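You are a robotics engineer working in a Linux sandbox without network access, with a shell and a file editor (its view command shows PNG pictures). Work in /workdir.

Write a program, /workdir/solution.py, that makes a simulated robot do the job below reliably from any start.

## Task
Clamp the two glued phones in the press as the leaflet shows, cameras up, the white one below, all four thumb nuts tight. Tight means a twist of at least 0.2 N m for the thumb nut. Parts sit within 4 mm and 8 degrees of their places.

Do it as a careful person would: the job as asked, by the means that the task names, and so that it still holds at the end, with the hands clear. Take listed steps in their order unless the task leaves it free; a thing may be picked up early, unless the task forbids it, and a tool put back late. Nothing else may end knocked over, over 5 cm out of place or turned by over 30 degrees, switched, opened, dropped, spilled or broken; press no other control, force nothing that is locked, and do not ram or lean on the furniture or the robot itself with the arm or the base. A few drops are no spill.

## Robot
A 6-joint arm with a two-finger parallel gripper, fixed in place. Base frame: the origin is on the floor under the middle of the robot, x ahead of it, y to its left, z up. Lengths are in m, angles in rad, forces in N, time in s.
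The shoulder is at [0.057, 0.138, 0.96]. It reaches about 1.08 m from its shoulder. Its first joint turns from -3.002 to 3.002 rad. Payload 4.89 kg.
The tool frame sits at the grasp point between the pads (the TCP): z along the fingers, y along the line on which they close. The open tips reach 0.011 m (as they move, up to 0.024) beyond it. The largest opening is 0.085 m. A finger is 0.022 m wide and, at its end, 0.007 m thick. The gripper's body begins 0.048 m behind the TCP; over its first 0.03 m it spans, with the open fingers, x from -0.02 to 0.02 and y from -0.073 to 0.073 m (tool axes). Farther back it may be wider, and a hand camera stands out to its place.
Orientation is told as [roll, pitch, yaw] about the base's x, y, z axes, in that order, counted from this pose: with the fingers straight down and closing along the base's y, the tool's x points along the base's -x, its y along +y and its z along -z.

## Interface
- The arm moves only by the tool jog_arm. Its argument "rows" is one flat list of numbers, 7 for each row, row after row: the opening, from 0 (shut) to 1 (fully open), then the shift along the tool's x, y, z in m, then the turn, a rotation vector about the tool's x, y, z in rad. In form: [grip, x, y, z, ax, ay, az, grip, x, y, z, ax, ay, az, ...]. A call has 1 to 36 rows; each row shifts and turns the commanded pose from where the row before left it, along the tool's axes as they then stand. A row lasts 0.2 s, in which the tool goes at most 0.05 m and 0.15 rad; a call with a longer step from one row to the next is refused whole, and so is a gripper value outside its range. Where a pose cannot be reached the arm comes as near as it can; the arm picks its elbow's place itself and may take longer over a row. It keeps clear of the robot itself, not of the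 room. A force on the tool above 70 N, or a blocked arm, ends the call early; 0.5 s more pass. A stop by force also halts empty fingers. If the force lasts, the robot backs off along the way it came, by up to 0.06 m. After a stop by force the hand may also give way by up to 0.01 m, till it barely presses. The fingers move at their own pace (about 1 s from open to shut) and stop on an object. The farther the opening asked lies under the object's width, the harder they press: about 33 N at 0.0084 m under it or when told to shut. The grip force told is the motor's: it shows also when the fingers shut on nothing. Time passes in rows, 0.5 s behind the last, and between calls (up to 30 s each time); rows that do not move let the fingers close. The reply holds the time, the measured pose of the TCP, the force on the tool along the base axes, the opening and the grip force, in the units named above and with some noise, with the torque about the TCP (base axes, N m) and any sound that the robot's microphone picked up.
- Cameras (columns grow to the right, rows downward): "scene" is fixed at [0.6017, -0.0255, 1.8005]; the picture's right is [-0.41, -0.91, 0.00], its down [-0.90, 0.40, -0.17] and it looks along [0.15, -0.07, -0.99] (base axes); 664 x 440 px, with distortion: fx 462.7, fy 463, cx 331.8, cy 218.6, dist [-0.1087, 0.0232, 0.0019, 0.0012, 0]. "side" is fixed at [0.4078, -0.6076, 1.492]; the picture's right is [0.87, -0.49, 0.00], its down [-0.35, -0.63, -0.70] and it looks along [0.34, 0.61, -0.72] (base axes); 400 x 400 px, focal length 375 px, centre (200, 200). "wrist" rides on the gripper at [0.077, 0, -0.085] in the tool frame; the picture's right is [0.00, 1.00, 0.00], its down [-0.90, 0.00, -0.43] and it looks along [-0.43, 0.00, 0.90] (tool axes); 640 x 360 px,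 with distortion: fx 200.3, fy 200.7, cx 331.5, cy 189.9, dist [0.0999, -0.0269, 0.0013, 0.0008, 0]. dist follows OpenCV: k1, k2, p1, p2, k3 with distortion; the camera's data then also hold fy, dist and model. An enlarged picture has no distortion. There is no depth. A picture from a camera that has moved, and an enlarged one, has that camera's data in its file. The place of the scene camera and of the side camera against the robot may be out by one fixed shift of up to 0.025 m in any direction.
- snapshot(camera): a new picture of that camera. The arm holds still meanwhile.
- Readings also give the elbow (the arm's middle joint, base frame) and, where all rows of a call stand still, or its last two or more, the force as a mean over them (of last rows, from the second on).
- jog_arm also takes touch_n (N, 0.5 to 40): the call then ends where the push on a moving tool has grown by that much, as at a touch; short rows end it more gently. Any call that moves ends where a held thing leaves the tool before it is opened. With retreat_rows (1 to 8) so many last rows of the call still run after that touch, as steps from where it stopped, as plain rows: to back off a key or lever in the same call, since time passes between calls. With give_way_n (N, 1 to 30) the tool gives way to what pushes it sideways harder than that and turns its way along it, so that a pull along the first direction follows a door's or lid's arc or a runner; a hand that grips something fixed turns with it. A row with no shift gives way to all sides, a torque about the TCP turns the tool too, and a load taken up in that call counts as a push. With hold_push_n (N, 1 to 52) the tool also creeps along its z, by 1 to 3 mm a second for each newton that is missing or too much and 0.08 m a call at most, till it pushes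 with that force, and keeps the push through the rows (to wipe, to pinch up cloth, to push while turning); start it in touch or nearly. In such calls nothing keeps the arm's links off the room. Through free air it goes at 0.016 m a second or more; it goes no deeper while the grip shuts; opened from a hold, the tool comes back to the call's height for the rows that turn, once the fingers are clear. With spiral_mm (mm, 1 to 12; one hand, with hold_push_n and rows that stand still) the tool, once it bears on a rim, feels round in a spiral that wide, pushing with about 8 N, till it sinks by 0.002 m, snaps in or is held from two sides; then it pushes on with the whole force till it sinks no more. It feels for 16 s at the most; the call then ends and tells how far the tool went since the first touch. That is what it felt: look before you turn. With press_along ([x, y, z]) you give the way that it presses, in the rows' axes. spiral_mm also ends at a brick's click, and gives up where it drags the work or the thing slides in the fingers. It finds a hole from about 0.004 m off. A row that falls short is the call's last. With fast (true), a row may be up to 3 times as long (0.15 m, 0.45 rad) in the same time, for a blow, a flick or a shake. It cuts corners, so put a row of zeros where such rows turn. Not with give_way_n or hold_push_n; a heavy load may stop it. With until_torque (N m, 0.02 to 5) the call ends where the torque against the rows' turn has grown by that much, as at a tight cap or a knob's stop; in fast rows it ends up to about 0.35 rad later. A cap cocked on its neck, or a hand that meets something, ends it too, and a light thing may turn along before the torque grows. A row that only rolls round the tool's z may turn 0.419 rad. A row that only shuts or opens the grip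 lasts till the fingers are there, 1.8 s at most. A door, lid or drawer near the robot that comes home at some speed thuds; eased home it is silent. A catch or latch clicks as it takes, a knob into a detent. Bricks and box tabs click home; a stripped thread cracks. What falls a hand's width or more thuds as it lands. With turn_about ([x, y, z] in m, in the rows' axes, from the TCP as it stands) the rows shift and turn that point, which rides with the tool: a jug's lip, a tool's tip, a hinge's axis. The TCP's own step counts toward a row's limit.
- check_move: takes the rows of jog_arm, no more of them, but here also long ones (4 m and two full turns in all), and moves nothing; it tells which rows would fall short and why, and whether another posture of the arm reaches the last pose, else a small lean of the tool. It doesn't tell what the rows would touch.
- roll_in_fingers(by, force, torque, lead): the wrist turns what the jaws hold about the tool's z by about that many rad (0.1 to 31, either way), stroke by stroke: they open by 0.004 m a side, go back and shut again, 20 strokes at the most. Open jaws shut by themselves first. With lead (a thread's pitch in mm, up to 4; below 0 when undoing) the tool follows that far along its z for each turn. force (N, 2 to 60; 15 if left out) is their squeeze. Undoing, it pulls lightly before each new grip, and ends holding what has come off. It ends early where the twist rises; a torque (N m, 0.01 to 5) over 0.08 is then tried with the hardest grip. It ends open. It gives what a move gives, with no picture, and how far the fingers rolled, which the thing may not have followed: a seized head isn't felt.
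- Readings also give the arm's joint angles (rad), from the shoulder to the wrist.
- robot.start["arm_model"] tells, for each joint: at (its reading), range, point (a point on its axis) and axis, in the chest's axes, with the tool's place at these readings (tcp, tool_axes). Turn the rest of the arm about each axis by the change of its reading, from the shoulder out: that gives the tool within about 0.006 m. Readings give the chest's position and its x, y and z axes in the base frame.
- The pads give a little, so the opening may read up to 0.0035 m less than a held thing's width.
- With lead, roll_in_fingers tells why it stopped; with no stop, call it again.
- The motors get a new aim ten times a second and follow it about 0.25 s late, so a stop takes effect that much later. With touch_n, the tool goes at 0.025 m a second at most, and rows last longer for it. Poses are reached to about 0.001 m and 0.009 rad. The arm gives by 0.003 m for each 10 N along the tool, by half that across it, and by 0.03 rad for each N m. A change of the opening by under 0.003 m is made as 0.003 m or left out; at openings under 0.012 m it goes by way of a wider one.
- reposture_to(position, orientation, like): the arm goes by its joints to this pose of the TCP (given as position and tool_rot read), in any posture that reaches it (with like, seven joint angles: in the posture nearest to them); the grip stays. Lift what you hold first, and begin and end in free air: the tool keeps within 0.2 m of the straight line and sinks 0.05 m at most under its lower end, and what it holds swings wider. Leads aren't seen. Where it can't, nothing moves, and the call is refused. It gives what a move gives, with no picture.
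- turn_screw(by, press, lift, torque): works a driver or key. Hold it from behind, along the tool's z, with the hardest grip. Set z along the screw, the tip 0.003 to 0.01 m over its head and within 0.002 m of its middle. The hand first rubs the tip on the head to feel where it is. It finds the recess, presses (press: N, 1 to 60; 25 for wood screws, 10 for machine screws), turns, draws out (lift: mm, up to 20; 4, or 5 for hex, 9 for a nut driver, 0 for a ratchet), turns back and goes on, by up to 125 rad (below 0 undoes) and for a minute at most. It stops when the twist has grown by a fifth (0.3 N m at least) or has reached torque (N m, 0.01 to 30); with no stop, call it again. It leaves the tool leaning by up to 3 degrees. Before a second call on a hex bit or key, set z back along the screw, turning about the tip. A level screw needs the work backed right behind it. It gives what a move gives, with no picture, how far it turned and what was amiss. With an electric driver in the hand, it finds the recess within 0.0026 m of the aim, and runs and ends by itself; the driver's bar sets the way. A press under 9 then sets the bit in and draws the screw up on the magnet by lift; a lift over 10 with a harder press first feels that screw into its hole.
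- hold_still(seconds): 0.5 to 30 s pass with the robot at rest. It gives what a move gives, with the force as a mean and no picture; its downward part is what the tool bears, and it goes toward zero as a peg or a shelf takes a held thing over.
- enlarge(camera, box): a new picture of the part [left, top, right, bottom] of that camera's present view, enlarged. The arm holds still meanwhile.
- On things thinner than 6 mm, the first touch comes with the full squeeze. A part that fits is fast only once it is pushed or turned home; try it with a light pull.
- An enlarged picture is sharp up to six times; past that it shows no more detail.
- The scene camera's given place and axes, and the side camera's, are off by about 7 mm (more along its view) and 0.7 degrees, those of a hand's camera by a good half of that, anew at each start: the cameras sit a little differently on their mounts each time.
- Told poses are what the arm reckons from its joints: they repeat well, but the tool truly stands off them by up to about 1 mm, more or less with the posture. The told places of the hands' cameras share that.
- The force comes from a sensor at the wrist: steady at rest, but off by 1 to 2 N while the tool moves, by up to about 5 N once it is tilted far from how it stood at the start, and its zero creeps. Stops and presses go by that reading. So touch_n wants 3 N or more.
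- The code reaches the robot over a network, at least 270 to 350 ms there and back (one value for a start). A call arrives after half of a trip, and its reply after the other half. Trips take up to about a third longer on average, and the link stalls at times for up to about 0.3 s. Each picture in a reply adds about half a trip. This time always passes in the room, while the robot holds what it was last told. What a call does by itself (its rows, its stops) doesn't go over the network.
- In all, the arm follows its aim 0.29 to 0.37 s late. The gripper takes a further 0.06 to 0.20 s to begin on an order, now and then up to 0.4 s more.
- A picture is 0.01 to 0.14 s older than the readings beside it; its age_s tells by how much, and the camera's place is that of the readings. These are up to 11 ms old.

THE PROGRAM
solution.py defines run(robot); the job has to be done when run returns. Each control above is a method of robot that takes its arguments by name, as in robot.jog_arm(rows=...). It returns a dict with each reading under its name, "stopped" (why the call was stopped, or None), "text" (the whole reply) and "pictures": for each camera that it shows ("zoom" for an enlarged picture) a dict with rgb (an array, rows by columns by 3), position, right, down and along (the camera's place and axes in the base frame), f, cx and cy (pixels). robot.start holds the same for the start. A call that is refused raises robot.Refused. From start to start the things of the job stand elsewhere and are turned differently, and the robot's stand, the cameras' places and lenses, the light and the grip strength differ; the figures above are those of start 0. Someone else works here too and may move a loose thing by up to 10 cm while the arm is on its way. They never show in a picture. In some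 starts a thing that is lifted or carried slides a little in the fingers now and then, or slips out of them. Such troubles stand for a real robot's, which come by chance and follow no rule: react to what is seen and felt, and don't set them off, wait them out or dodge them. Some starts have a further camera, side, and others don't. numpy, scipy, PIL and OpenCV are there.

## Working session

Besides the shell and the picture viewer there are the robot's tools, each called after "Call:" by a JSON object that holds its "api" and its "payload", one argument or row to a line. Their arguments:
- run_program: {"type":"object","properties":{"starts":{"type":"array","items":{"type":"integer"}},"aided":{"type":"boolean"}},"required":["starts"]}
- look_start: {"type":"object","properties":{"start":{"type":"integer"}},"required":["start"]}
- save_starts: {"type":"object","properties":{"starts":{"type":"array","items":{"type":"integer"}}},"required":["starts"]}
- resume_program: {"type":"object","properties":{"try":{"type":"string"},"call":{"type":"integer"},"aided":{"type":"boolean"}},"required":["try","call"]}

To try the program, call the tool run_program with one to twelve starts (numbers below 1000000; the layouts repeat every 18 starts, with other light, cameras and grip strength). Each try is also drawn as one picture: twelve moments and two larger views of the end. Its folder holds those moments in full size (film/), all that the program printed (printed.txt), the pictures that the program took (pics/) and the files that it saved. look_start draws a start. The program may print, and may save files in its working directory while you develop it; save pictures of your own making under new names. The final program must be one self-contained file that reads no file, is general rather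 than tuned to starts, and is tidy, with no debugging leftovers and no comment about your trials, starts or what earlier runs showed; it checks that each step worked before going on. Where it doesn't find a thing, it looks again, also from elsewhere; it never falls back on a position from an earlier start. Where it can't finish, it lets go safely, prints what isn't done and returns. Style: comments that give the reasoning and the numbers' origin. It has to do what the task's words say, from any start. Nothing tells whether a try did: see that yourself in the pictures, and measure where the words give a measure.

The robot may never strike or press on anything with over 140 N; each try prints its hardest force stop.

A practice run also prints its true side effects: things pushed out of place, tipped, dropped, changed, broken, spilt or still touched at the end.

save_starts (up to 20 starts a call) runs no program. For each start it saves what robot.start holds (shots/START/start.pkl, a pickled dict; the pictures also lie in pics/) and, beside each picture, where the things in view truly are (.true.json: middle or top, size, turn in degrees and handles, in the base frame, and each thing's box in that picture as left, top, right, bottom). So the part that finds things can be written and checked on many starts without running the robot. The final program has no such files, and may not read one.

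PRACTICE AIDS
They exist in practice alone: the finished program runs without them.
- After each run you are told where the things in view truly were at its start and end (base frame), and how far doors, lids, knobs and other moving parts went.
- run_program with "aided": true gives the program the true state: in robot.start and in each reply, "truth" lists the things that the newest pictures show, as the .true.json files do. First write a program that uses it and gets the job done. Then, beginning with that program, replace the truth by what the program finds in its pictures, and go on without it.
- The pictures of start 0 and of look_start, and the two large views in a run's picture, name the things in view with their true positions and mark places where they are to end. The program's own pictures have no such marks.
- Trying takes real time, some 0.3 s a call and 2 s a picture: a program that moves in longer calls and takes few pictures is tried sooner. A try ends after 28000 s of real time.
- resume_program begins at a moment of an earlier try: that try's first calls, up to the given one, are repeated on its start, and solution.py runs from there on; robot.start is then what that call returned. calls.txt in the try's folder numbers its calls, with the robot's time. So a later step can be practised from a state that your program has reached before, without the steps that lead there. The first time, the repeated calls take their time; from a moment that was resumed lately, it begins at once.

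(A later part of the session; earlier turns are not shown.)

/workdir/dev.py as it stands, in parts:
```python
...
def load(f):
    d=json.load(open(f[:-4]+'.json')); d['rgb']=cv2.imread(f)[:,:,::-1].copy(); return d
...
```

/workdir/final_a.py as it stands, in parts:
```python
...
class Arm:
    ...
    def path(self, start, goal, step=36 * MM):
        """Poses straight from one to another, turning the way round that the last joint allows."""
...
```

Call:
{"api": "run_program", "payload": {
  "starts": [100,101,102,103,104,105,106,107,108,109,112,114]
}}

```text
start 100: the program ran to its end; ended at 1443 s after 699 calls; force stops 0; side effects: none; picture: runs/038_start100/film.png
truly, at the start (base frame, m): silicone pad middle [0.635, 0.233, 0.734], turned -101.0 degrees; glued phone middle [0.62, -0.289, 0.735], turned 71.0 degrees; silicone pad middle [0.726, 0.164, 0.734], turned -89.0 degrees; glued phone middle [0.713, -0.321, 0.735], turned -91.0 degrees; silicone pad middle [0.813, 0.144, 0.734], turned -88.0 degrees; press plate middle [0.829, -0.307, 0.746], turned 97.0 degrees; stop pin middle [0.895, 0.145, 0.761], turned -90.0 degrees; stop pin middle [0.895, 0.105, 0.761], turned -90.0 degrees; buffer sleeve middle [0.878, -0.113, 0.737], turned 47.0 degrees; buffer sleeve middle [0.604, -0.19, 0.737], turned -84.0 degrees; buffer sleeve middle [0.627, -0.083, 0.737], turned -54.0 degrees; buffer sleeve middle [0.622, -0.026, 0.737], turned -85.0 degrees; thumb nut middle [0.676, -0.03, 0.737], turned -8.0 degrees; thumb nut middle [0.639, 0.127, 0.737], turned -138.0 degrees; thumb nut middle [0.584, 0.114, 0.737], turned -156.0 degrees; thumb nut middle [0.655, -0.137, 0.737], turned 136.0 degrees
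truly, at the end (base frame, m): silicone pad middle [0.788, -0.08, 0.751], turned -90.0 degrees; glued phone middle [0.79, -0.079, 0.76], turned -91.0 degrees; silicone pad middle [0.79, -0.079, 0.769], turned -90.0 degrees; glued phone middle [0.79, -0.078, 0.778], turned -90.0 degrees; silicone pad middle [0.79, -0.079, 0.787], turned -89.0 degrees; press plate middle [0.79, -0.079, 0.806], turned 90.0 degrees; stop pin middle [0.79, -0.15, 0.763], turned -100.0 degrees; stop pin middle [0.79, -0.009, 0.763], turned -101.0 degrees; buffer sleeve middle [0.756, -0.127, 0.805], turned 33.0 degrees; buffer sleeve middle [0.823, -0.032, 0.805], turned -66.0 degrees; buffer sleeve middle [0.756, -0.031, 0.806], turned -35.0 degrees; buffer sleeve middle [0.823, -0.127, 0.805], turned -90.0 degrees; thumb nut middle [0.756, -0.128, 0.82], turned 56.0 degrees; thumb nut middle [0.756, -0.032, 0.82], turned 70.0 degrees; thumb nut middle [0.823, -0.128, 0.82], turned 114.0 degrees; thumb nut middle [0.823, -0.032, 0.82], turned 115.0 degrees
The phones are clamped and all four nuts are tight.

start 101: the program ran to its end; ended at 1223 s after 641 calls; force stops 0; side effects: none; picture: runs/038_start101/film.png
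truly, at the start (base frame, m): silicone pad middle [0.512, 0.187, 0.734], turned 100.0 degrees; glued phone middle [0.54, -0.239, 0.735], turned 81.0 degrees; silicone pad middle [0.625, 0.192, 0.734], turned -97.0 degrees; glued phone middle [0.635, -0.232, 0.735], turned -89.0 degrees; silicone pad middle [0.858, 0.31, 0.734], turned -25.0 degrees; press plate middle [0.745, -0.235, 0.746], turned -82.0 degrees; stop pin middle [0.795, 0.195, 0.761], turned -90.0 degrees; stop pin middle [0.795, 0.155, 0.761], turned -90.0 degrees; buffer sleeve middle [0.779, -0.095, 0.737], turned -113.0 degrees; buffer sleeve middle [0.811, -0.024, 0.737], turned -14.0 degrees; buffer sleeve middle [0.772, 0.001, 0.737], turned 102.0 degrees; buffer sleeve middle [0.529, 0.017, 0.737], turned 150.0 degrees; thumb nut middle [0.574, -0.009, 0.737], turned -170.0 degrees; thumb nut middle [0.707, 0.156, 0.737], turned -175.0 degrees; thumb nut middle [0.474, -0.038, 0.737], turned -1.0 degrees; thumb nut middle [0.572, -0.103, 0.737], turned 74.0 degrees
truly, at the end (base frame, m): silicone pad middle [0.691, -0.029, 0.752], turned 90.0 degrees; glued phone middle [0.69, -0.03, 0.76], turned -91.0 degrees; silicone pad middle [0.69, -0.028, 0.769], turned -90.0 degrees; glued phone middle [0.69, -0.03, 0.778], turned -90.0 degrees; silicone pad middle [0.69, -0.029, 0.787], turned -90.0 degrees; press plate middle [0.691, -0.029, 0.807], turned -90.0 degrees; stop pin middle [0.69, -0.099, 0.763], turned -101.0 degrees; stop pin middle [0.689, 0.041, 0.763], turned -90.0 degrees; buffer sleeve middle [0.723, 0.019, 0.806], turned -105.0 degrees; buffer sleeve middle [0.656, -0.077, 0.806], turned -33.0 degrees; buffer sleeve middle [0.656, 0.019, 0.806], turned 101.0 degrees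; buffer sleeve middle [0.723, -0.077, 0.806], turned 147.0 degrees; thumb nut middle [0.656, 0.019, 0.82], turned -76.0 degrees; thumb nut middle [0.656, -0.077, 0.82], turned -104.0 degrees; thumb nut middle [0.723, -0.077, 0.82], turned 89.0 degrees; thumb nut middle [0.723, 0.019, 0.82], turned 44.0 degrees
The phones are clamped and all four nuts are tight.

start 102: the program ran to its end; ended at 1480 s after 689 calls; force stops 0; side effects: wg nut3 on the floor; picture: runs/038_start102/film.png
truly, at the start (base frame, m): silicone pad middle [0.611, 0.253, 0.734], turned 115.0 degrees; glued phone middle [0.581, -0.206, 0.735], turned -84.0 degrees; silicone pad middle [0.979, 0.219, 0.734], turned -21.0 degrees; glued phone middle [0.667, -0.304, 0.735], turned -93.0 degrees; silicone pad middle [0.736, 0.201, 0.734], turned 79.0 degrees; press plate middle [0.787, -0.305, 0.746], turned -104.0 degrees; stop pin middle [0.845, 0.145, 0.761], turned -90.0 degrees; stop pin middle [0.845, 0.105, 0.761], turned -90.0 degrees; buffer sleeve middle [0.591, -0.084, 0.737], turned -85.0 degrees; buffer sleeve middle [0.645, -0.104, 0.737], turned -56.0 degrees; buffer sleeve middle [0.592, 0.042, 0.737], turned -25.0 degrees; buffer sleeve middle [0.837, -0.139, 0.737], turned 165.0 degrees; thumb nut middle [0.651, 0.131, 0.737], turned 3.0 degrees; thumb nut middle [0.785, 0.094, 0.737], turned 75.0 degrees; thumb nut middle [0.69, 0.063, 0.737], turned 29.0 degrees; thumb nut middle [0.522, -0.342, 0.737], turned 44.0 degrees
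truly, at the end (base frame, m): silicone pad middle [0.74, -0.077, 0.752], turned 90.0 degrees; glued phone middle [0.74, -0.078, 0.761], turned -90.0 degrees; silicone pad middle [0.74, -0.078, 0.788], turned -90.0 degrees; glued phone middle [0.74, -0.079, 0.779], turned -90.0 degrees; silicone pad middle [0.74, -0.077, 0.77], turned 90.0 degrees; press plate middle [0.741, -0.078, 0.807], turned -90.0 degrees; stop pin middle [0.74, -0.149, 0.763], turned -90.0 degrees; stop pin middle [0.739, -0.008, 0.763], turned -101.0 degrees; buffer sleeve middle [0.706, -0.031, 0.807], turned -71.0 degrees; buffer sleeve middle [0.773, -0.031, 0.806], turned -46.0 degrees; buffer sleeve middle [0.774, -0.127, 0.806], turned -32.0 degrees; buffer sleeve middle [0.706, -0.127, 0.807], turned 158.0 degrees; thumb nut middle [0.774, -0.127, 0.821], turned 83.0 degrees; thumb nut middle [0.773, -0.031, 0.821], turned -161.0 degrees; thumb nut middle [0.706, -0.031, 0.821], turned -118.0 degrees; thumb nut middle [0.512, -0.254, 0.007], turned 136.0 degrees
Not finished: no thumb nut is to be found. Left to do: fit 1 x thumb nut, tighten 4 x thumb nut.

start 103: the program ran to its end; ended at 1288 s after 647 calls; force stops 0; side effects: none; picture: runs/038_start103/film.png
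truly, at the start (base frame, m): silicone pad middle [0.58, 0.175, 0.734], turned -92.0 degrees; glued phone middle [0.576, -0.148, 0.735], turned -102.0 degrees; silicone pad middle [0.677, 0.171, 0.734], turned -91.0 degrees; glued phone middle [0.685, -0.243, 0.735], turned -85.0 degrees; silicone pad middle [0.764, 0.175, 0.734], turned -88.0 degrees; press plate middle [0.808, -0.263, 0.746], turned -84.0 degrees; stop pin middle [0.845, 0.195, 0.761], turned -90.0 degrees; stop pin middle [0.845, 0.155, 0.761], turned -90.0 degrees; buffer sleeve middle [0.904, 0.274, 0.737], turned -126.0 degrees; buffer sleeve middle [0.734, 0.291, 0.737], turned -9.0 degrees; buffer sleeve middle [0.643, -0.045, 0.737], turned -63.0 degrees; buffer sleeve middle [0.853, 0.105, 0.737], turned -19.0 degrees; thumb nut middle [0.514, 0.155, 0.737], turned 162.0 degrees; thumb nut middle [0.572, -0.016, 0.737], turned -11.0 degrees; thumb nut middle [0.642, 0.007, 0.737], turned 87.0 degrees; thumb nut middle [0.833, 0.05, 0.737], turned -165.0 degrees
truly, at the end (base frame, m): silicone pad middle [0.74, -0.029, 0.751], turned -90.0 degrees; glued phone middle [0.74, -0.029, 0.76], turned -90.0 degrees; silicone pad middle [0.741, -0.029, 0.769], turned -90.0 degrees; glued phone middle [0.741, -0.028, 0.778], turned -91.0 degrees; silicone pad middle [0.741, -0.029, 0.787], turned -90.0 degrees; press plate middle [0.741, -0.029, 0.806], turned -90.0 degrees; stop pin middle [0.74, -0.1, 0.763], turned -88.0 degrees; stop pin middle [0.74, 0.041, 0.763], turned -87.0 degrees; buffer sleeve middle [0.707, -0.077, 0.805], turned -164.0 degrees; buffer sleeve middle [0.773, -0.078, 0.805], turned -64.0 degrees; buffer sleeve middle [0.773, 0.018, 0.805], turned -33.0 degrees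; thumb nut middle [0.774, -0.078, 0.82], turned -134.0 degrees; thumb nut middle [0.707, 0.018, 0.82], turned 173.0 degrees; thumb nut middle [0.774, 0.018, 0.82], turned 80.0 degrees; thumb nut middle [0.707, -0.078, 0.82], turned -109.0 degrees; well disc middle [0.605, -0.435, 0.744], turned -90.0 degrees
The phones are clamped and all four nuts are tight.

start 104: the program ran to its end; ended at 1258 s after 611 calls; force stops 0; side effects: none; picture: runs/038_start104/film.png
truly, at the start (base frame, m): silicone pad middle [0.692, 0.066, 0.734], turned -95.0 degrees; glued phone middle [0.662, -0.303, 0.735], turned 126.0 degrees; silicone pad middle [0.82, 0.052, 0.734], turned -91.0 degrees; glued phone middle [0.768, -0.321, 0.735], turned -89.0 degrees; silicone pad middle [0.907, 0.214, 0.734], turned -169.0 degrees; press plate middle [0.874, -0.376, 0.746], turned -85.0 degrees; stop pin middle [0.945, 0.095, 0.761], turned -90.0 degrees; stop pin middle [0.945, 0.055, 0.761], turned -90.0 degrees; buffer sleeve middle [0.933, -0.141, 0.737], turned 60.0 degrees; buffer sleeve middle [0.614, -0.037, 0.737], turned 114.0 degrees; buffer sleeve middle [0.777, 0.192, 0.737], turned 24.0 degrees; buffer sleeve middle [0.966, -0.429, 0.737], turned 106.0 degrees; thumb nut middle [0.693, -0.066, 0.737], turned -81.0 degrees; thumb nut middle [0.739, -0.19, 0.737], turned -133.0 degrees; thumb nut middle [0.689, -0.125, 0.737], turned -125.0 degrees; thumb nut middle [0.685, -0.182, 0.737], turned 113.0 degrees
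truly, at the end (base frame, m): silicone pad middle [0.838, -0.129, 0.752], turned -91.0 degrees; glued phone middle [0.838, -0.128, 0.76], turned -91.0 degrees; silicone pad middle [0.839, -0.13, 0.769], turned -91.0 degrees; glued phone middle [0.84, -0.129, 0.778], turned -91.0 degrees; silicone pad middle [0.84, -0.13, 0.787], turned 89.0 degrees; press plate middle [0.84, -0.129, 0.807], turned -91.0 degrees; stop pin middle [0.838, -0.2, 0.763], turned -90.0 degrees; stop pin middle [0.84, -0.059, 0.763], turned -91.0 degrees; buffer sleeve middle [0.873, -0.082, 0.805], turned 59.0 degrees; buffer sleeve middle [0.872, -0.177, 0.806], turned 109.0 degrees; buffer sleeve middle [0.806, -0.08, 0.806], turned -1.0 degrees; buffer sleeve middle [0.805, -0.176, 0.806], turned 156.0 degrees; thumb nut middle [0.872, -0.178, 0.82], turned -37.0 degrees; thumb nut middle [0.805, -0.177, 0.82], turned 25.0 degrees; thumb nut middle [0.806, -0.081, 0.82], turned 28.0 degrees; thumb nut middle [0.873, -0.082, 0.82], turned 28.0 degrees
The phones are clamped and all four nuts are tight.

start 105: the program ran to its end; ended at 1233 s after 625 calls; force stops 0; side effects: none; picture: runs/038_start105/film.png
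truly, at the start (base frame, m): silicone pad middle [0.585, 0.253, 0.734], turned -92.0 degrees; glued phone middle [0.559, -0.207, 0.735], turned -83.0 degrees; silicone pad middle [0.669, 0.22, 0.734], turned -88.0 degrees; glued phone middle [0.642, -0.214, 0.735], turned -93.0 degrees; silicone pad middle [0.762, 0.247, 0.734], turned -74.0 degrees; press plate middle [0.787, -0.17, 0.746], turned -104.0 degrees; stop pin middle [0.845, 0.245, 0.761], turned -90.0 degrees; stop pin middle [0.845, 0.205, 0.761], turned -90.0 degrees; buffer sleeve middle [0.581, 0.154, 0.737], turned 109.0 degrees; buffer sleeve middle [0.712, -0.293, 0.737], turned -103.0 degrees; buffer sleeve middle [0.512, 0.284, 0.737], turned 73.0 degrees; buffer sleeve middle [0.788, 0.141, 0.737], turned -161.0 degrees; thumb nut middle [0.549, 0.03, 0.737], turned 163.0 degrees; thumb nut middle [0.569, -0.074, 0.737], turned -99.0 degrees; thumb nut middle [0.614, 0.107, 0.737], turned -98.0 degrees; thumb nut middle [0.518, -0.087, 0.737], turned 2.0 degrees
truly, at the end (base frame, m): silicone pad middle [0.741, 0.019, 0.752], turned -91.0 degrees; glued phone middle [0.741, 0.02, 0.76], turned -91.0 degrees; silicone pad middle [0.741, 0.021, 0.769], turned -91.0 degrees; glued phone middle [0.741, 0.02, 0.778], turned -92.0 degrees; silicone pad middle [0.741, 0.021, 0.787], turned -91.0 degrees; press plate middle [0.741, 0.021, 0.807], turned -91.0 degrees; stop pin middle [0.739, -0.05, 0.763], turned -91.0 degrees; stop pin middle [0.742, 0.09, 0.763], turned -91.0 degrees; buffer sleeve middle [0.708, 0.069, 0.806], turned 94.0 degrees; buffer sleeve middle [0.775, 0.068, 0.805], turned -77.0 degrees; buffer sleeve middle [0.773, -0.028, 0.806], turned 36.0 degrees; buffer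 sleeve middle [0.706, -0.027, 0.806], turned -176.0 degrees; thumb nut middle [0.708, 0.069, 0.82], turned -148.0 degrees; thumb nut middle [0.775, 0.068, 0.82], turned -121.0 degrees; thumb nut middle [0.706, -0.027, 0.82], turned 111.0 degrees; thumb nut middle [0.773, -0.028, 0.82], turned -129.0 degrees
The phones are clamped and all four nuts are tight.

start 106: the program ran to its end; ended at 1199 s after 603 calls; force stops 0; side effects: none; picture: runs/038_start106/film.png
truly, at the start (base frame, m): silicone pad middle [0.619, 0.184, 0.734], turned -90.0 degrees; glued phone middle [0.631, -0.368, 0.735], turned -107.0 degrees; silicone pad middle [0.669, 0.029, 0.734], turned 91.0 degrees; glued phone middle [0.728, -0.359, 0.735], turned -86.0 degrees; silicone pad middle [0.963, 0.195, 0.734], turned 94.0 degrees; press plate middle [0.83, -0.383, 0.746], turned -91.0 degrees; stop pin middle [0.895, 0.095, 0.761], turned -90.0 degrees; stop pin middle [0.895, 0.055, 0.761], turned -90.0 degrees; buffer sleeve middle [0.603, 0.074, 0.737], turned -42.0 degrees; buffer sleeve middle [0.677, -0.23, 0.737], turned -118.0 degrees; buffer sleeve middle [0.669, -0.068, 0.737], turned 116.0 degrees; buffer sleeve middle [0.631, -0.069, 0.737], turned -94.0 degrees; thumb nut middle [0.889, -0.116, 0.737], turned 104.0 degrees; thumb nut middle [0.7, -0.133, 0.737], turned -111.0 degrees; thumb nut middle [0.691, -0.186, 0.737], turned -174.0 degrees; thumb nut middle [0.62, -0.169, 0.737], turned 117.0 degrees
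truly, at the end (base frame, m): silicone pad middle [0.789, -0.129, 0.751], turned -91.0 degrees; glued phone middle [0.79, -0.129, 0.76], turned -91.0 degrees; silicone pad middle [0.79, -0.129, 0.769], turned 89.0 degrees; glued phone middle [0.79, -0.128, 0.778], turned -91.0 degrees; silicone pad middle [0.79, -0.13, 0.787], turned 89.0 degrees; press plate middle [0.791, -0.128, 0.806], turned -91.0 degrees; stop pin middle [0.789, -0.2, 0.763], turned -91.0 degrees; stop pin middle [0.791, -0.059, 0.763], turned -100.0 degrees; buffer sleeve middle [0.823, -0.177, 0.805], turned -68.0 degrees; buffer sleeve middle [0.756, -0.176, 0.806], turned -115.0 degrees; buffer sleeve middle [0.824, -0.081, 0.805], turned 111.0 degrees; buffer sleeve middle [0.757, -0.08, 0.805], turned -89.0 degrees; thumb nut middle [0.756, -0.177, 0.82], turned 20.0 degrees; thumb nut middle [0.757, -0.081, 0.82], turned 5.0 degrees; thumb nut middle [0.824, -0.082, 0.82], turned 144.0 degrees; thumb nut middle [0.823, -0.178, 0.82], turned -120.0 degrees
The phones are clamped and all four nuts are tight.

start 107: the program ran to its end; ended at 1281 s after 634 calls; force stops 0; side effects: none; picture: runs/038_start107/film.png
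truly, at the start (base frame, m): silicone pad middle [0.638, 0.242, 0.734], turned -85.0 degrees; glued phone middle [0.634, -0.232, 0.735], turned -77.0 degrees; silicone pad middle [0.731, 0.227, 0.734], turned 102.0 degrees; glued phone middle [0.733, -0.167, 0.735], turned -83.0 degrees; silicone pad middle [0.831, 0.206, 0.734], turned -89.0 degrees; press plate middle [0.861, -0.217, 0.746], turned -119.0 degrees; stop pin middle [0.895, 0.245, 0.761], turned -90.0 degrees; stop pin middle [0.895, 0.205, 0.761], turned -90.0 degrees; buffer sleeve middle [0.909, 0.08, 0.737], turned 144.0 degrees; buffer sleeve middle [0.593, -0.072, 0.737], turned 118.0 degrees; buffer sleeve middle [0.599, 0.125, 0.737], turned -165.0 degrees; buffer sleeve middle [0.87, -0.089, 0.737], turned -82.0 degrees; thumb nut middle [0.676, 0.04, 0.737], turned -109.0 degrees; thumb nut middle [0.672, 0.122, 0.737], turned 110.0 degrees; thumb nut middle [0.563, 0.295, 0.737], turned 38.0 degrees; thumb nut middle [0.669, -0.065, 0.737], turned -175.0 degrees
truly, at the end (base frame, m): silicone pad middle [0.789, 0.021, 0.752], turned -90.0 degrees; glued phone middle [0.788, 0.021, 0.76], turned -91.0 degrees; silicone pad middle [0.789, 0.023, 0.769], turned 89.0 degrees; glued phone middle [0.789, 0.022, 0.778], turned -92.0 degrees; silicone pad middle [0.79, 0.021, 0.787], turned -91.0 degrees; press plate middle [0.79, 0.022, 0.807], turned -91.0 degrees; stop pin middle [0.788, -0.049, 0.763], turned -91.0 degrees; stop pin middle [0.79, 0.091, 0.763], turned -102.0 degrees; buffer sleeve middle [0.755, -0.026, 0.806], turned 126.0 degrees; buffer sleeve middle [0.822, -0.028, 0.805], turned 123.0 degrees; buffer sleeve middle [0.756, 0.07, 0.806], turned -162.0 degrees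; buffer sleeve middle [0.823, 0.068, 0.805], turned -81.0 degrees; thumb nut middle [0.823, 0.068, 0.82], turned -122.0 degrees; thumb nut middle [0.755, -0.027, 0.82], turned -155.0 degrees; thumb nut middle [0.822, -0.028, 0.82], turned 3.0 degrees; thumb nut middle [0.756, 0.069, 0.82], turned 3.0 degrees
The phones are clamped and all four nuts are tight.

start 108: the program ran to its end; ended at 1253 s after 627 calls; force stops 0; side effects: none; picture: runs/038_start108/film.png
truly, at the start (base frame, m): silicone pad middle [0.687, 0.254, 0.734], turned 86.0 degrees; glued phone middle [0.688, -0.105, 0.735], turned 82.0 degrees; silicone pad middle [0.792, 0.148, 0.734], turned -90.0 degrees; glued phone middle [0.746, -0.265, 0.735], turned -107.0 degrees; silicone pad middle [0.893, 0.294, 0.734], turned 10.0 degrees; press plate middle [0.94, -0.259, 0.746], turned -59.0 degrees; stop pin middle [0.945, 0.195, 0.761], turned -90.0 degrees; stop pin middle [0.945, 0.155, 0.761], turned -90.0 degrees; buffer sleeve middle [1.078, 0.204, 0.737], turned 178.0 degrees; buffer sleeve middle [0.623, -0.308, 0.737], turned -13.0 degrees; buffer sleeve middle [0.913, 0.099, 0.737], turned -9.0 degrees; buffer sleeve middle [0.712, 0.008, 0.737], turned -59.0 degrees; thumb nut middle [0.643, 0.057, 0.737], turned -98.0 degrees; thumb nut middle [0.625, 0.0, 0.737], turned 107.0 degrees; thumb nut middle [0.925, -0.037, 0.737], turned 130.0 degrees; thumb nut middle [0.661, -0.242, 0.737], turned -171.0 degrees
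truly, at the end (base frame, m): silicone pad middle [0.839, -0.03, 0.752], turned 90.0 degrees; glued phone middle [0.84, -0.03, 0.76], turned -91.0 degrees; silicone pad middle [0.84, -0.03, 0.769], turned -90.0 degrees; glued phone middle [0.84, -0.028, 0.778], turned -91.0 degrees; silicone pad middle [0.841, -0.029, 0.787], turned -90.0 degrees; press plate middle [0.841, -0.029, 0.807], turned -90.0 degrees; stop pin middle [0.84, -0.1, 0.763], turned -91.0 degrees; stop pin middle [0.84, 0.041, 0.763], turned -90.0 degrees; buffer sleeve middle [0.806, -0.077, 0.806], turned 155.0 degrees; buffer sleeve middle [0.873, -0.077, 0.806], turned 13.0 degrees; buffer sleeve middle [0.873, 0.019, 0.805], turned -21.0 degrees; buffer sleeve middle [0.806, 0.019, 0.806], turned -65.0 degrees; thumb nut middle [0.806, 0.018, 0.82], turned 10.0 degrees; thumb nut middle [0.873, -0.078, 0.82], turned -155.0 degrees; thumb nut middle [0.806, -0.078, 0.82], turned -100.0 degrees; thumb nut middle [0.873, 0.018, 0.82], turned 158.0 degrees
The phones are clamped and all four nuts are tight.

start 109: the program ran to its end; ended at 1373 s after 692 calls; force stops 0; side effects: none; picture: runs/038_start109/film.png
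truly, at the start (base frame, m): silicone pad middle [0.611, 0.192, 0.734], turned 180.0 degrees; glued phone middle [0.624, -0.224, 0.735], turned -94.0 degrees; silicone pad middle [0.727, 0.151, 0.734], turned -93.0 degrees; glued phone middle [0.72, -0.251, 0.735], turned 97.0 degrees; silicone pad middle [0.737, 0.325, 0.734], turned -172.0 degrees; press plate middle [0.851, -0.264, 0.746], turned -69.0 degrees; stop pin middle [0.895, 0.195, 0.761], turned -90.0 degrees; stop pin middle [0.895, 0.155, 0.761], turned -90.0 degrees; buffer sleeve middle [0.822, 0.132, 0.737], turned 92.0 degrees; buffer sleeve middle [0.582, -0.072, 0.737], turned -141.0 degrees; buffer sleeve middle [0.864, 0.099, 0.737], turned 16.0 degrees; buffer sleeve middle [0.644, 0.122, 0.737], turned 96.0 degrees; thumb nut middle [0.652, -0.009, 0.737], turned 46.0 degrees; thumb nut middle [0.581, 0.27, 0.737], turned 10.0 degrees; thumb nut middle [0.583, 0.066, 0.737], turned -137.0 degrees; thumb nut middle [0.686, -0.115, 0.737], turned -90.0 degrees
truly, at the end (base frame, m): silicone pad middle [0.792, -0.029, 0.752], turned 90.0 degrees; glued phone middle [0.791, -0.028, 0.76], turned -91.0 degrees; silicone pad middle [0.791, -0.03, 0.769], turned -90.0 degrees; glued phone middle [0.79, -0.028, 0.778], turned -90.0 degrees; silicone pad middle [0.791, -0.029, 0.787], turned 90.0 degrees; press plate middle [0.79, -0.029, 0.807], turned -90.0 degrees; stop pin middle [0.791, -0.099, 0.763], turned -100.0 degrees; stop pin middle [0.791, 0.041, 0.763], turned -90.0 degrees; buffer sleeve middle [0.824, 0.018, 0.806], turned 73.0 degrees; buffer sleeve middle [0.824, -0.078, 0.806], turned -138.0 degrees; buffer sleeve middle [0.757, -0.077, 0.805], turned -2.0 degrees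; buffer sleeve middle [0.757, 0.019, 0.806], turned 72.0 degrees; thumb nut middle [0.757, 0.018, 0.82], turned 163.0 degrees; thumb nut middle [0.824, -0.077, 0.82], turned 16.0 degrees; thumb nut middle [0.757, -0.078, 0.82], turned 146.0 degrees; thumb nut middle [0.824, 0.019, 0.82], turned -106.0 degrees
The phones are clamped and all four nuts are tight.

start 112: the program ran to its end; ended at 1424 s after 687 calls; force stops 0; side effects: none; picture: runs/038_start112/film.png
truly, at the start (base frame, m): silicone pad middle [0.494, -0.423, 0.734], turned 116.0 degrees; glued phone middle [0.231, -0.626, 0.735], turned -131.0 degrees; silicone pad middle [0.61, -0.331, 0.734], turned -108.0 degrees; glued phone middle [0.311, -0.693, 0.735], turned -141.0 degrees; silicone pad middle [0.686, -0.485, 0.734], turned -140.0 degrees; press plate middle [0.35, -0.808, 0.746], turned -123.0 degrees; stop pin middle [0.735, -0.53, 0.761], turned -135.0 degrees; stop pin middle [0.707, -0.559, 0.761], turned -135.0 degrees; buffer sleeve middle [0.395, -0.6, 0.737], turned 58.0 degrees; buffer sleeve middle [0.339, -0.457, 0.737], turned -126.0 degrees; buffer sleeve middle [0.398, -0.886, 0.737], turned -2.0 degrees; buffer sleeve middle [0.134, -0.684, 0.737], turned -60.0 degrees; thumb nut middle [0.596, -0.465, 0.737], turned 150.0 degrees; thumb nut middle [0.377, -0.538, 0.737], turned -100.0 degrees; thumb nut middle [0.519, -0.756, 0.737], turned 104.0 degrees; thumb nut middle [0.406, -0.487, 0.737], turned -23.0 degrees
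truly, at the end (base frame, m): silicone pad middle [0.502, -0.616, 0.752], turned 45.0 degrees; glued phone middle [0.503, -0.615, 0.76], turned -136.0 degrees; silicone pad middle [0.503, -0.615, 0.769], turned 45.0 degrees; glued phone middle [0.502, -0.617, 0.778], turned -136.0 degrees; silicone pad middle [0.503, -0.615, 0.787], turned -136.0 degrees; press plate middle [0.504, -0.615, 0.807], turned -135.0 degrees; stop pin middle [0.452, -0.665, 0.763], turned -134.0 degrees; stop pin middle [0.552, -0.566, 0.763], turned 132.0 degrees; buffer sleeve middle [0.56, -0.605, 0.805], turned 71.0 degrees; buffer sleeve middle [0.492, -0.672, 0.806], turned -122.0 degrees; buffer sleeve middle [0.445, -0.625, 0.806], turned 30.0 degrees; buffer sleeve middle [0.513, -0.557, 0.806], turned -27.0 degrees; thumb nut middle [0.56, -0.605, 0.82], turned 110.0 degrees; thumb nut middle [0.513, -0.558, 0.82], turned -19.0 degrees; thumb nut middle [0.445, -0.625, 0.82], turned -130.0 degrees; thumb nut middle [0.492, -0.673, 0.82], turned 54.0 degrees
The phones are clamped and all four nuts are tight.

start 114: the program ran to its end; ended at 1448 s after 747 calls; force stops 0; side effects: none; picture: runs/038_start114/film.png
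truly, at the start (base frame, m): silicone pad middle [0.556, 0.214, 0.734], turned -57.0 degrees; glued phone middle [0.563, -0.27, 0.735], turned -55.0 degrees; silicone pad middle [0.717, 0.283, 0.734], turned 4.0 degrees; glued phone middle [0.68, -0.205, 0.735], turned -95.0 degrees; silicone pad middle [0.973, 0.25, 0.734], turned 100.0 degrees; press plate middle [0.804, -0.232, 0.746], turned -116.0 degrees; stop pin middle [0.845, 0.195, 0.761], turned -90.0 degrees; stop pin middle [0.845, 0.155, 0.761], turned -90.0 degrees; buffer sleeve middle [0.689, 0.145, 0.737], turned 19.0 degrees; buffer sleeve middle [0.764, 0.091, 0.737], turned 145.0 degrees; buffer sleeve middle [0.567, -0.076, 0.737], turned -54.0 degrees; buffer sleeve middle [0.652, -0.339, 0.737], turned 96.0 degrees; thumb nut middle [0.57, 0.014, 0.737], turned 131.0 degrees; thumb nut middle [0.644, 0.097, 0.737], turned -134.0 degrees; thumb nut middle [0.664, 0.199, 0.737], turned -98.0 degrees; thumb nut middle [0.614, -0.094, 0.737], turned 164.0 degrees
truly, at the end (base frame, m): silicone pad middle [0.738, -0.03, 0.751], turned -91.0 degrees; glued phone middle [0.739, -0.031, 0.76], turned -91.0 degrees; silicone pad middle [0.739, -0.03, 0.769], turned -90.0 degrees; glued phone middle [0.739, -0.03, 0.778], turned -91.0 degrees; silicone pad middle [0.74, -0.031, 0.786], turned 89.0 degrees; press plate middle [0.74, -0.029, 0.806], turned -91.0 degrees; stop pin middle [0.739, -0.101, 0.763], turned -91.0 degrees; stop pin middle [0.74, 0.04, 0.763], turned -90.0 degrees; buffer sleeve middle [0.706, 0.019, 0.805], turned 4.0 degrees; buffer sleeve middle [0.705, -0.077, 0.806], turned 138.0 degrees; buffer sleeve middle [0.772, -0.078, 0.805], turned -43.0 degrees; buffer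 sleeve middle [0.773, 0.018, 0.805], turned 114.0 degrees; thumb nut middle [0.772, -0.078, 0.82], turned -84.0 degrees; thumb nut middle [0.773, 0.018, 0.82], turned 147.0 degrees; thumb nut middle [0.705, -0.078, 0.82], turned 109.0 degrees; thumb nut middle [0.706, 0.018, 0.82], turned -62.0 degrees
The phones are clamped and all four nuts are tight.
```

```bash
cd /workdir; ls runs/038_start102 runs/038_start102/film; ls runs/038_start102/pics | grep -c png; wc -l runs/038_start102/calls.txt; sed -n 1,3p runs/038_start102/calls.txt | cut -c1-300; awk 'NR>=470 && NR<=600' runs/038_start102/calls.txt | cut -c1-170
```

```text
runs/038_start102:
calls.txt
film
film.png
pics
printed.txt
solution.py

runs/038_start102/film:
00_0s.png
01_43s.png
02_84s.png
03_142s.png
04_227s.png
05_354s.png
06_502s.png
07_701s.png
08_866s.png
09_1067s.png
10_1251s.png
11_1480s.png
218
689 runs/038_start102/calls.txt
1 2.7 s jog_arm
2 3.0 s snapshot
3 7.3 s jog_arm
470 953.0 s jog_arm
471 954.7 s jog_arm
472 956.3 s jog_arm
473 961.0 s jog_arm
474 963.0 s jog_arm
475 967.0 s jog_arm
476 968.5 s jog_arm
477 972.8 s jog_arm
478 974.4 s jog_arm
479 978.3 s jog_arm
480 980.6 s jog_arm
481 985.3 s jog_arm
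482 986.9 s jog_arm
483 990.9 s jog_arm
484 992.5 s jog_arm
485 996.8 s jog_arm
486 998.4 s jog_arm
487 1002.5 s jog_arm
488 1004.1 s jog_arm
489 1008.9 s jog_arm
490 1010.4 s jog_arm
491 1012.6 s jog_arm
492 1013.0 s enlarge
493 1015.1 s jog_arm
494 1020.9 s jog_arm
495 1021.2 s enlarge
496 1024.4 s jog_arm
497 1024.7 s enlarge
498 1027.9 s jog_arm
499 1028.1 s enlarge
500 1030.9 s jog_arm
501 1031.2 s enlarge
502 1034.3 s jog_arm
503 1034.7 s enlarge
504 1044.9 s jog_arm
505 1045.3 s enlarge
506 1045.7 s enlarge
507 1046.2 s enlarge
508 1046.7 s enlarge
509 1048.4 s jog_arm
510 1054.3 s jog_arm
511 1054.6 s enlarge
512 1057.3 s jog_arm
513 1057.7 s enlarge
514 1060.9 s jog_arm
515 1061.2 s enlarge
516 1064.3 s jog_arm
517 1064.6 s enlarge
518 1067.4 s jog_arm
519 1067.8 s enlarge
520 1075.8 s jog_arm
521 1083.3 s jog_arm
522 1083.7 s enlarge
523 1086.4 s jog_arm
524 1086.7 s enlarge
525 1089.9 s jog_arm
526 1090.2 s enlarge
527 1093.3 s jog_arm
528 1093.6 s enlarge
529 1096.8 s jog_arm
530 1097.1 s enlarge
531 1102.0 s jog_arm
532 1109.9 s jog_arm
533 1110.4 s enlarge
534 1113.1 s jog_arm
535 1113.4 s enlarge
536 1116.8 s jog_arm
537 1117.1 s enlarge
538 1120.3 s jog_arm
539 1120.6 s enlarge
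540 1123.8 s jog_arm
541 1124.1 s enlarge
542 1128.9 s jog_arm
543 1137.3 s jog_arm
544 1137.6 s enlarge
545 1140.7 s jog_arm
546 1141.0 s enlarge
547 1144.2 s jog_arm
548 1144.5 s enlarge
549 1147.6 s jog_arm
550 1148.0 s enlarge
551 1151.1 s jog_arm
552 1151.4 s enlarge
553 1160.0 s jog_arm
554 1166.7 s jog_arm
555 1167.0 s enlarge
556 1170.1 s jog_arm
557 1170.4 s enlarge
558 1173.6 s jog_arm
559 1174.0 s enlarge
560 1177.1 s jog_arm
561 1177.4 s enlarge
562 1180.2 s jog_arm
563 1180.5 s enlarge
564 1188.1 s jog_arm
565 1188.4 s enlarge
566 1190.7 s jog_arm
567 1191.0 s enlarge
568 1192.6 s jog_arm
569 1194.5 s jog_arm
570 1196.1 s jog_arm
571 1198.9 s jog_arm
572 1207.2 s jog_arm
573 1208.8 s jog_arm
574 1209.0 s enlarge
575 1211.5 s jog_arm
576 1212.7 s jog_arm
577 1214.2 s jog_arm
578 1215.4 s jog_arm
579 1217.0 s jog_arm
580 1218.2 s jog_arm
581 1219.3 s jog_arm
582 1221.4 s jog_arm
583 1225.9 s jog_arm
584 1227.5 s jog_arm
585 1228.9 s jog_arm
586 1230.1 s jog_arm
587 1231.3 s jog_arm
588 1234.5 s jog_arm
589 1236.0 s jog_arm
590 1237.6 s jog_arm
591 1239.3 s jog_arm
592 1240.9 s jog_arm
593 1245.1 s jog_arm
594 1246.7 s jog_arm
595 1250.8 s jog_arm
596 1252.3 s jog_arm
597 1256.6 s jog_arm
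598 1258.2 s jog_arm
599 1262.1 s jog_arm
600 1263.7 s jog_arm
```

View /workdir/runs/038_start102/film.png

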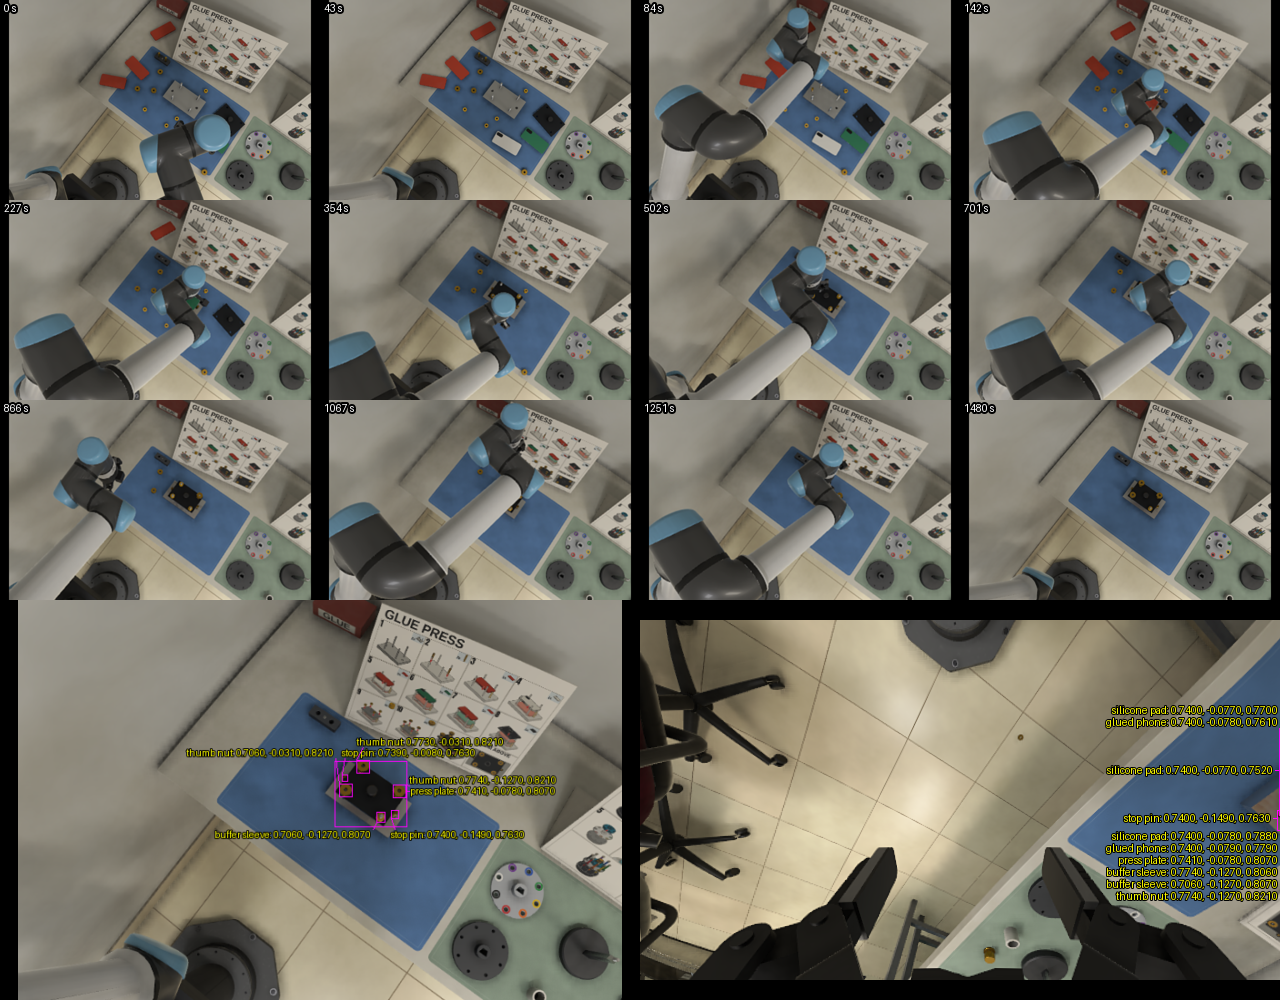

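```bash
cd /workdir && awk '$2>=545 && $2<=700' runs/038_start102/calls.txt | tr '\n' ';' | sed 's/ s jog_arm/j/g; s/ s enlarge/E/g'; echo; ls runs/038_start102/pics | grep png | sed -n 55,125p | tr '\n' ' '; cat mont.py; cat runs/038_start102/pics/$(ls runs/038_start102/pics | grep json | sed -n 70p)
```

```text
300 547.6j;301 548.0E;302 551.1j;303 551.4E;304 558.7j;305 565.6j;306 565.9E;307 569.1j;308 569.4E;309 572.5j;310 573.0E;311 576.1j;312 576.4E;313 579.2j;314 579.5E;315 587.0j;316 594.9j;317 595.2E;318 598.4j;319 598.7E;320 601.8j;321 602.1E;322 605.3j;323 605.6E;324 608.3j;325 608.6E;326 617.3j;327 617.6E;328 619.8j;329 620.1E;330 621.6j;331 623.6j;332 625.9j;333 628.6j;334 636.9j;335 638.3j;336 638.6E;337 641.0j;338 642.2j;339 643.7j;340 644.9j;341 646.4j;342 648.5j;343 652.9j;344 654.5j;345 655.8j;346 657.0j;347 658.1j;348 661.3j;349 662.9j;350 664.6j;351 666.4j;352 667.9j;353 672.6j;354 674.2j;355 678.1j;356 679.7j;357 684.0j;358 685.4j;359 689.4j;360 691.4j;361 695.7j;362 697.0j;
237_zoom.png 239_zoom.png 242_zoom.png 248_zoom.png 254_zoom.png 257_zoom.png 259_zoom.png 265_zoom.png 271_zoom.png 273_zoom.png 275_zoom.png 285_zoom.png 287_zoom.png 289_zoom.png 291_zoom.png 293_zoom.png 296_zoom.png 297_zoom.png 298_zoom.png 299_zoom.png 302_zoom.png 304_zoom.png 306_zoom.png 308_zoom.png 310_zoom.png 314_zoom.png 316_zoom.png 318_zoom.png 320_zoom.png 322_zoom.png 326_zoom.png 328_zoom.png 330_zoom.png 332_zoom.png 334_zoom.png 338_zoom.png 340_zoom.png 342_zoom.png 344_zoom.png 346_zoom.png 350_zoom.png 352_zoom.png 354_zoom.png 356_zoom.png 358_zoom.png 362_zoom.png 364_zoom.png 366_zoom.png 368_zoom.png 370_zoom.png 372_zoom.png 374_zoom.png 382_zoom.png 424_zoom.png 428_zoom.png 430_zoom.png 432_zoom.png 434_zoom.png 436_zoom.png 438_zoom.png 439_zoom.png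 440_zoom.png 441_zoom.png 444_zoom.png 446_zoom.png 449_zoom.png 451_zoom.png 453_zoom.png 456_zoom.png 458_zoom.png 460_zoom.png import sys,cv2,numpy as np
# mont.py out cols scale files...
out=sys.argv[1];cols=int(sys.argv[2]);sc=float(sys.argv[3])
ims=[cv2.imread(f) for f in sys.argv[4:]]
ims=[cv2.resize(i,None,fx=sc,fy=sc,interpolation=cv2.INTER_CUBIC if sc>1 else cv2.INTER_AREA) for i in ims]
h=max(i.shape[0] for i in ims);w=max(i.shape[1] for i in ims)
rows=(len(ims)+cols-1)//cols
M=np.zeros((rows*h,cols*w,3),np.uint8)
for k,i in enumerate(ims):
    y,x=k//cols*h,k%cols*w
    M[y:y+i.shape[0],x:x+i.shape[1]]=i
    cv2.putText(M,'/'.join(sys.argv[4+k].split('/')[-3::2]) ,(x+3,y+12),0,0.4,(0,255,255),1)
cv2.imwrite(out,M)
{"position": [0.7005, -0.3973, 1.0194], "right": [-0.3051, -0.9523, -0.0011], "down": [-0.859, 0.2747, 0.4319], "along": [-0.411, 0.1327, -0.9019], "f": 408.2, "cx": 310.6, "cy": 110.8, "age_s": 0.032}
```

```bash
cd /workdir && python3 - <<'E'
import json,glob,cv2,numpy as np,os
fs=sorted(glob.glob('runs/038_start102/pics/*_zoom.png'),key=lambda f:int(os.path.basename(f).split('_')[0]))
sel=[f for f in fs if 265<=int(os.path.basename(f).split('_')[0])<=299]
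ims=[]
for f in sel:
    d=json.load(open(f[:-4]+'.json')); im=cv2.imread(f); s=260/max(im.shape[:2]); im=cv2.resize(im,None,fx=s,fy=s,interpolation=cv2.INTER_AREA)
    M=np.zeros((260,260,3),np.uint8); M[:im.shape[0],:im.shape[1]]=im; cv2.putText(M,os.path.basename(f)[:3],(3,14),0,.5,(0,255,255),1); ims.append(M)
    print(os.path.basename(f),d['position'],d['along'])
while len(ims)%5: ims.append(np.zeros((260,260,3),np.uint8))
cv2.imwrite('v/m.png',np.vstack([np.hstack(ims[i:i+5]) for i in range(0,len(ims),5)]))
E
awk '$2>=470 && $2<=547' runs/038_start102/calls.txt | tr '\n' ';' | sed 's/ s jog_arm/j/g; s/ s enlarge/E/g'
```

```text
265_zoom.png [0.6336, -0.1535, 0.9661] [0.4057, 0.1543, -0.9009]
271_zoom.png [0.6344, -0.1527, 0.9608] [0.4058, 0.1497, -0.9016]
273_zoom.png [0.5221, -0.2647, 0.9629] [-0.003, -0.4307, -0.9025]
275_zoom.png [0.5215, -0.2633, 0.8788] [-0.0029, -0.431, -0.9023]
285_zoom.png [0.5018, -0.4038, 1.0196] [0.1311, 0.4117, -0.9018]
287_zoom.png [0.3347, -0.34, 1.019] [0.4376, 0.0006, -0.8991]
289_zoom.png [0.4634, -0.1618, 1.0193] [0.1361, -0.4109, -0.9015]
291_zoom.png [0.6732, -0.2301, 1.0191] [-0.3495, -0.2493, -0.9031]
293_zoom.png [0.7005, -0.3973, 1.0194] [-0.411, 0.1327, -0.9019]
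296_zoom.png [0.492, -0.1281, 1.7336] [0.1791, 0.1313, -0.975]
297_zoom.png [0.492, -0.1281, 1.7336] [0.1791, 0.1313, -0.975]
298_zoom.png [0.492, -0.1281, 1.7336] [0.1791, 0.1313, -0.975]
299_zoom.png [0.492, -0.1281, 1.7336] [0.1791, 0.1313, -0.975]
271 475.8j;272 483.3j;273 483.6E;274 486.4j;275 486.7E;276 489.8j;277 490.1E;278 493.2j;279 493.6E;280 496.7j;281 497.0E;282 502.3j;283 510.2j;284 510.5E;285 513.2j;286 513.6E;287 516.7j;288 517.0E;289 520.2j;290 520.6E;291 523.8j;292 524.1E;293 528.9j;294 537.2j;295 537.5E;296 540.7j;297 541.0E;298 544.2j;299 544.5E;
```

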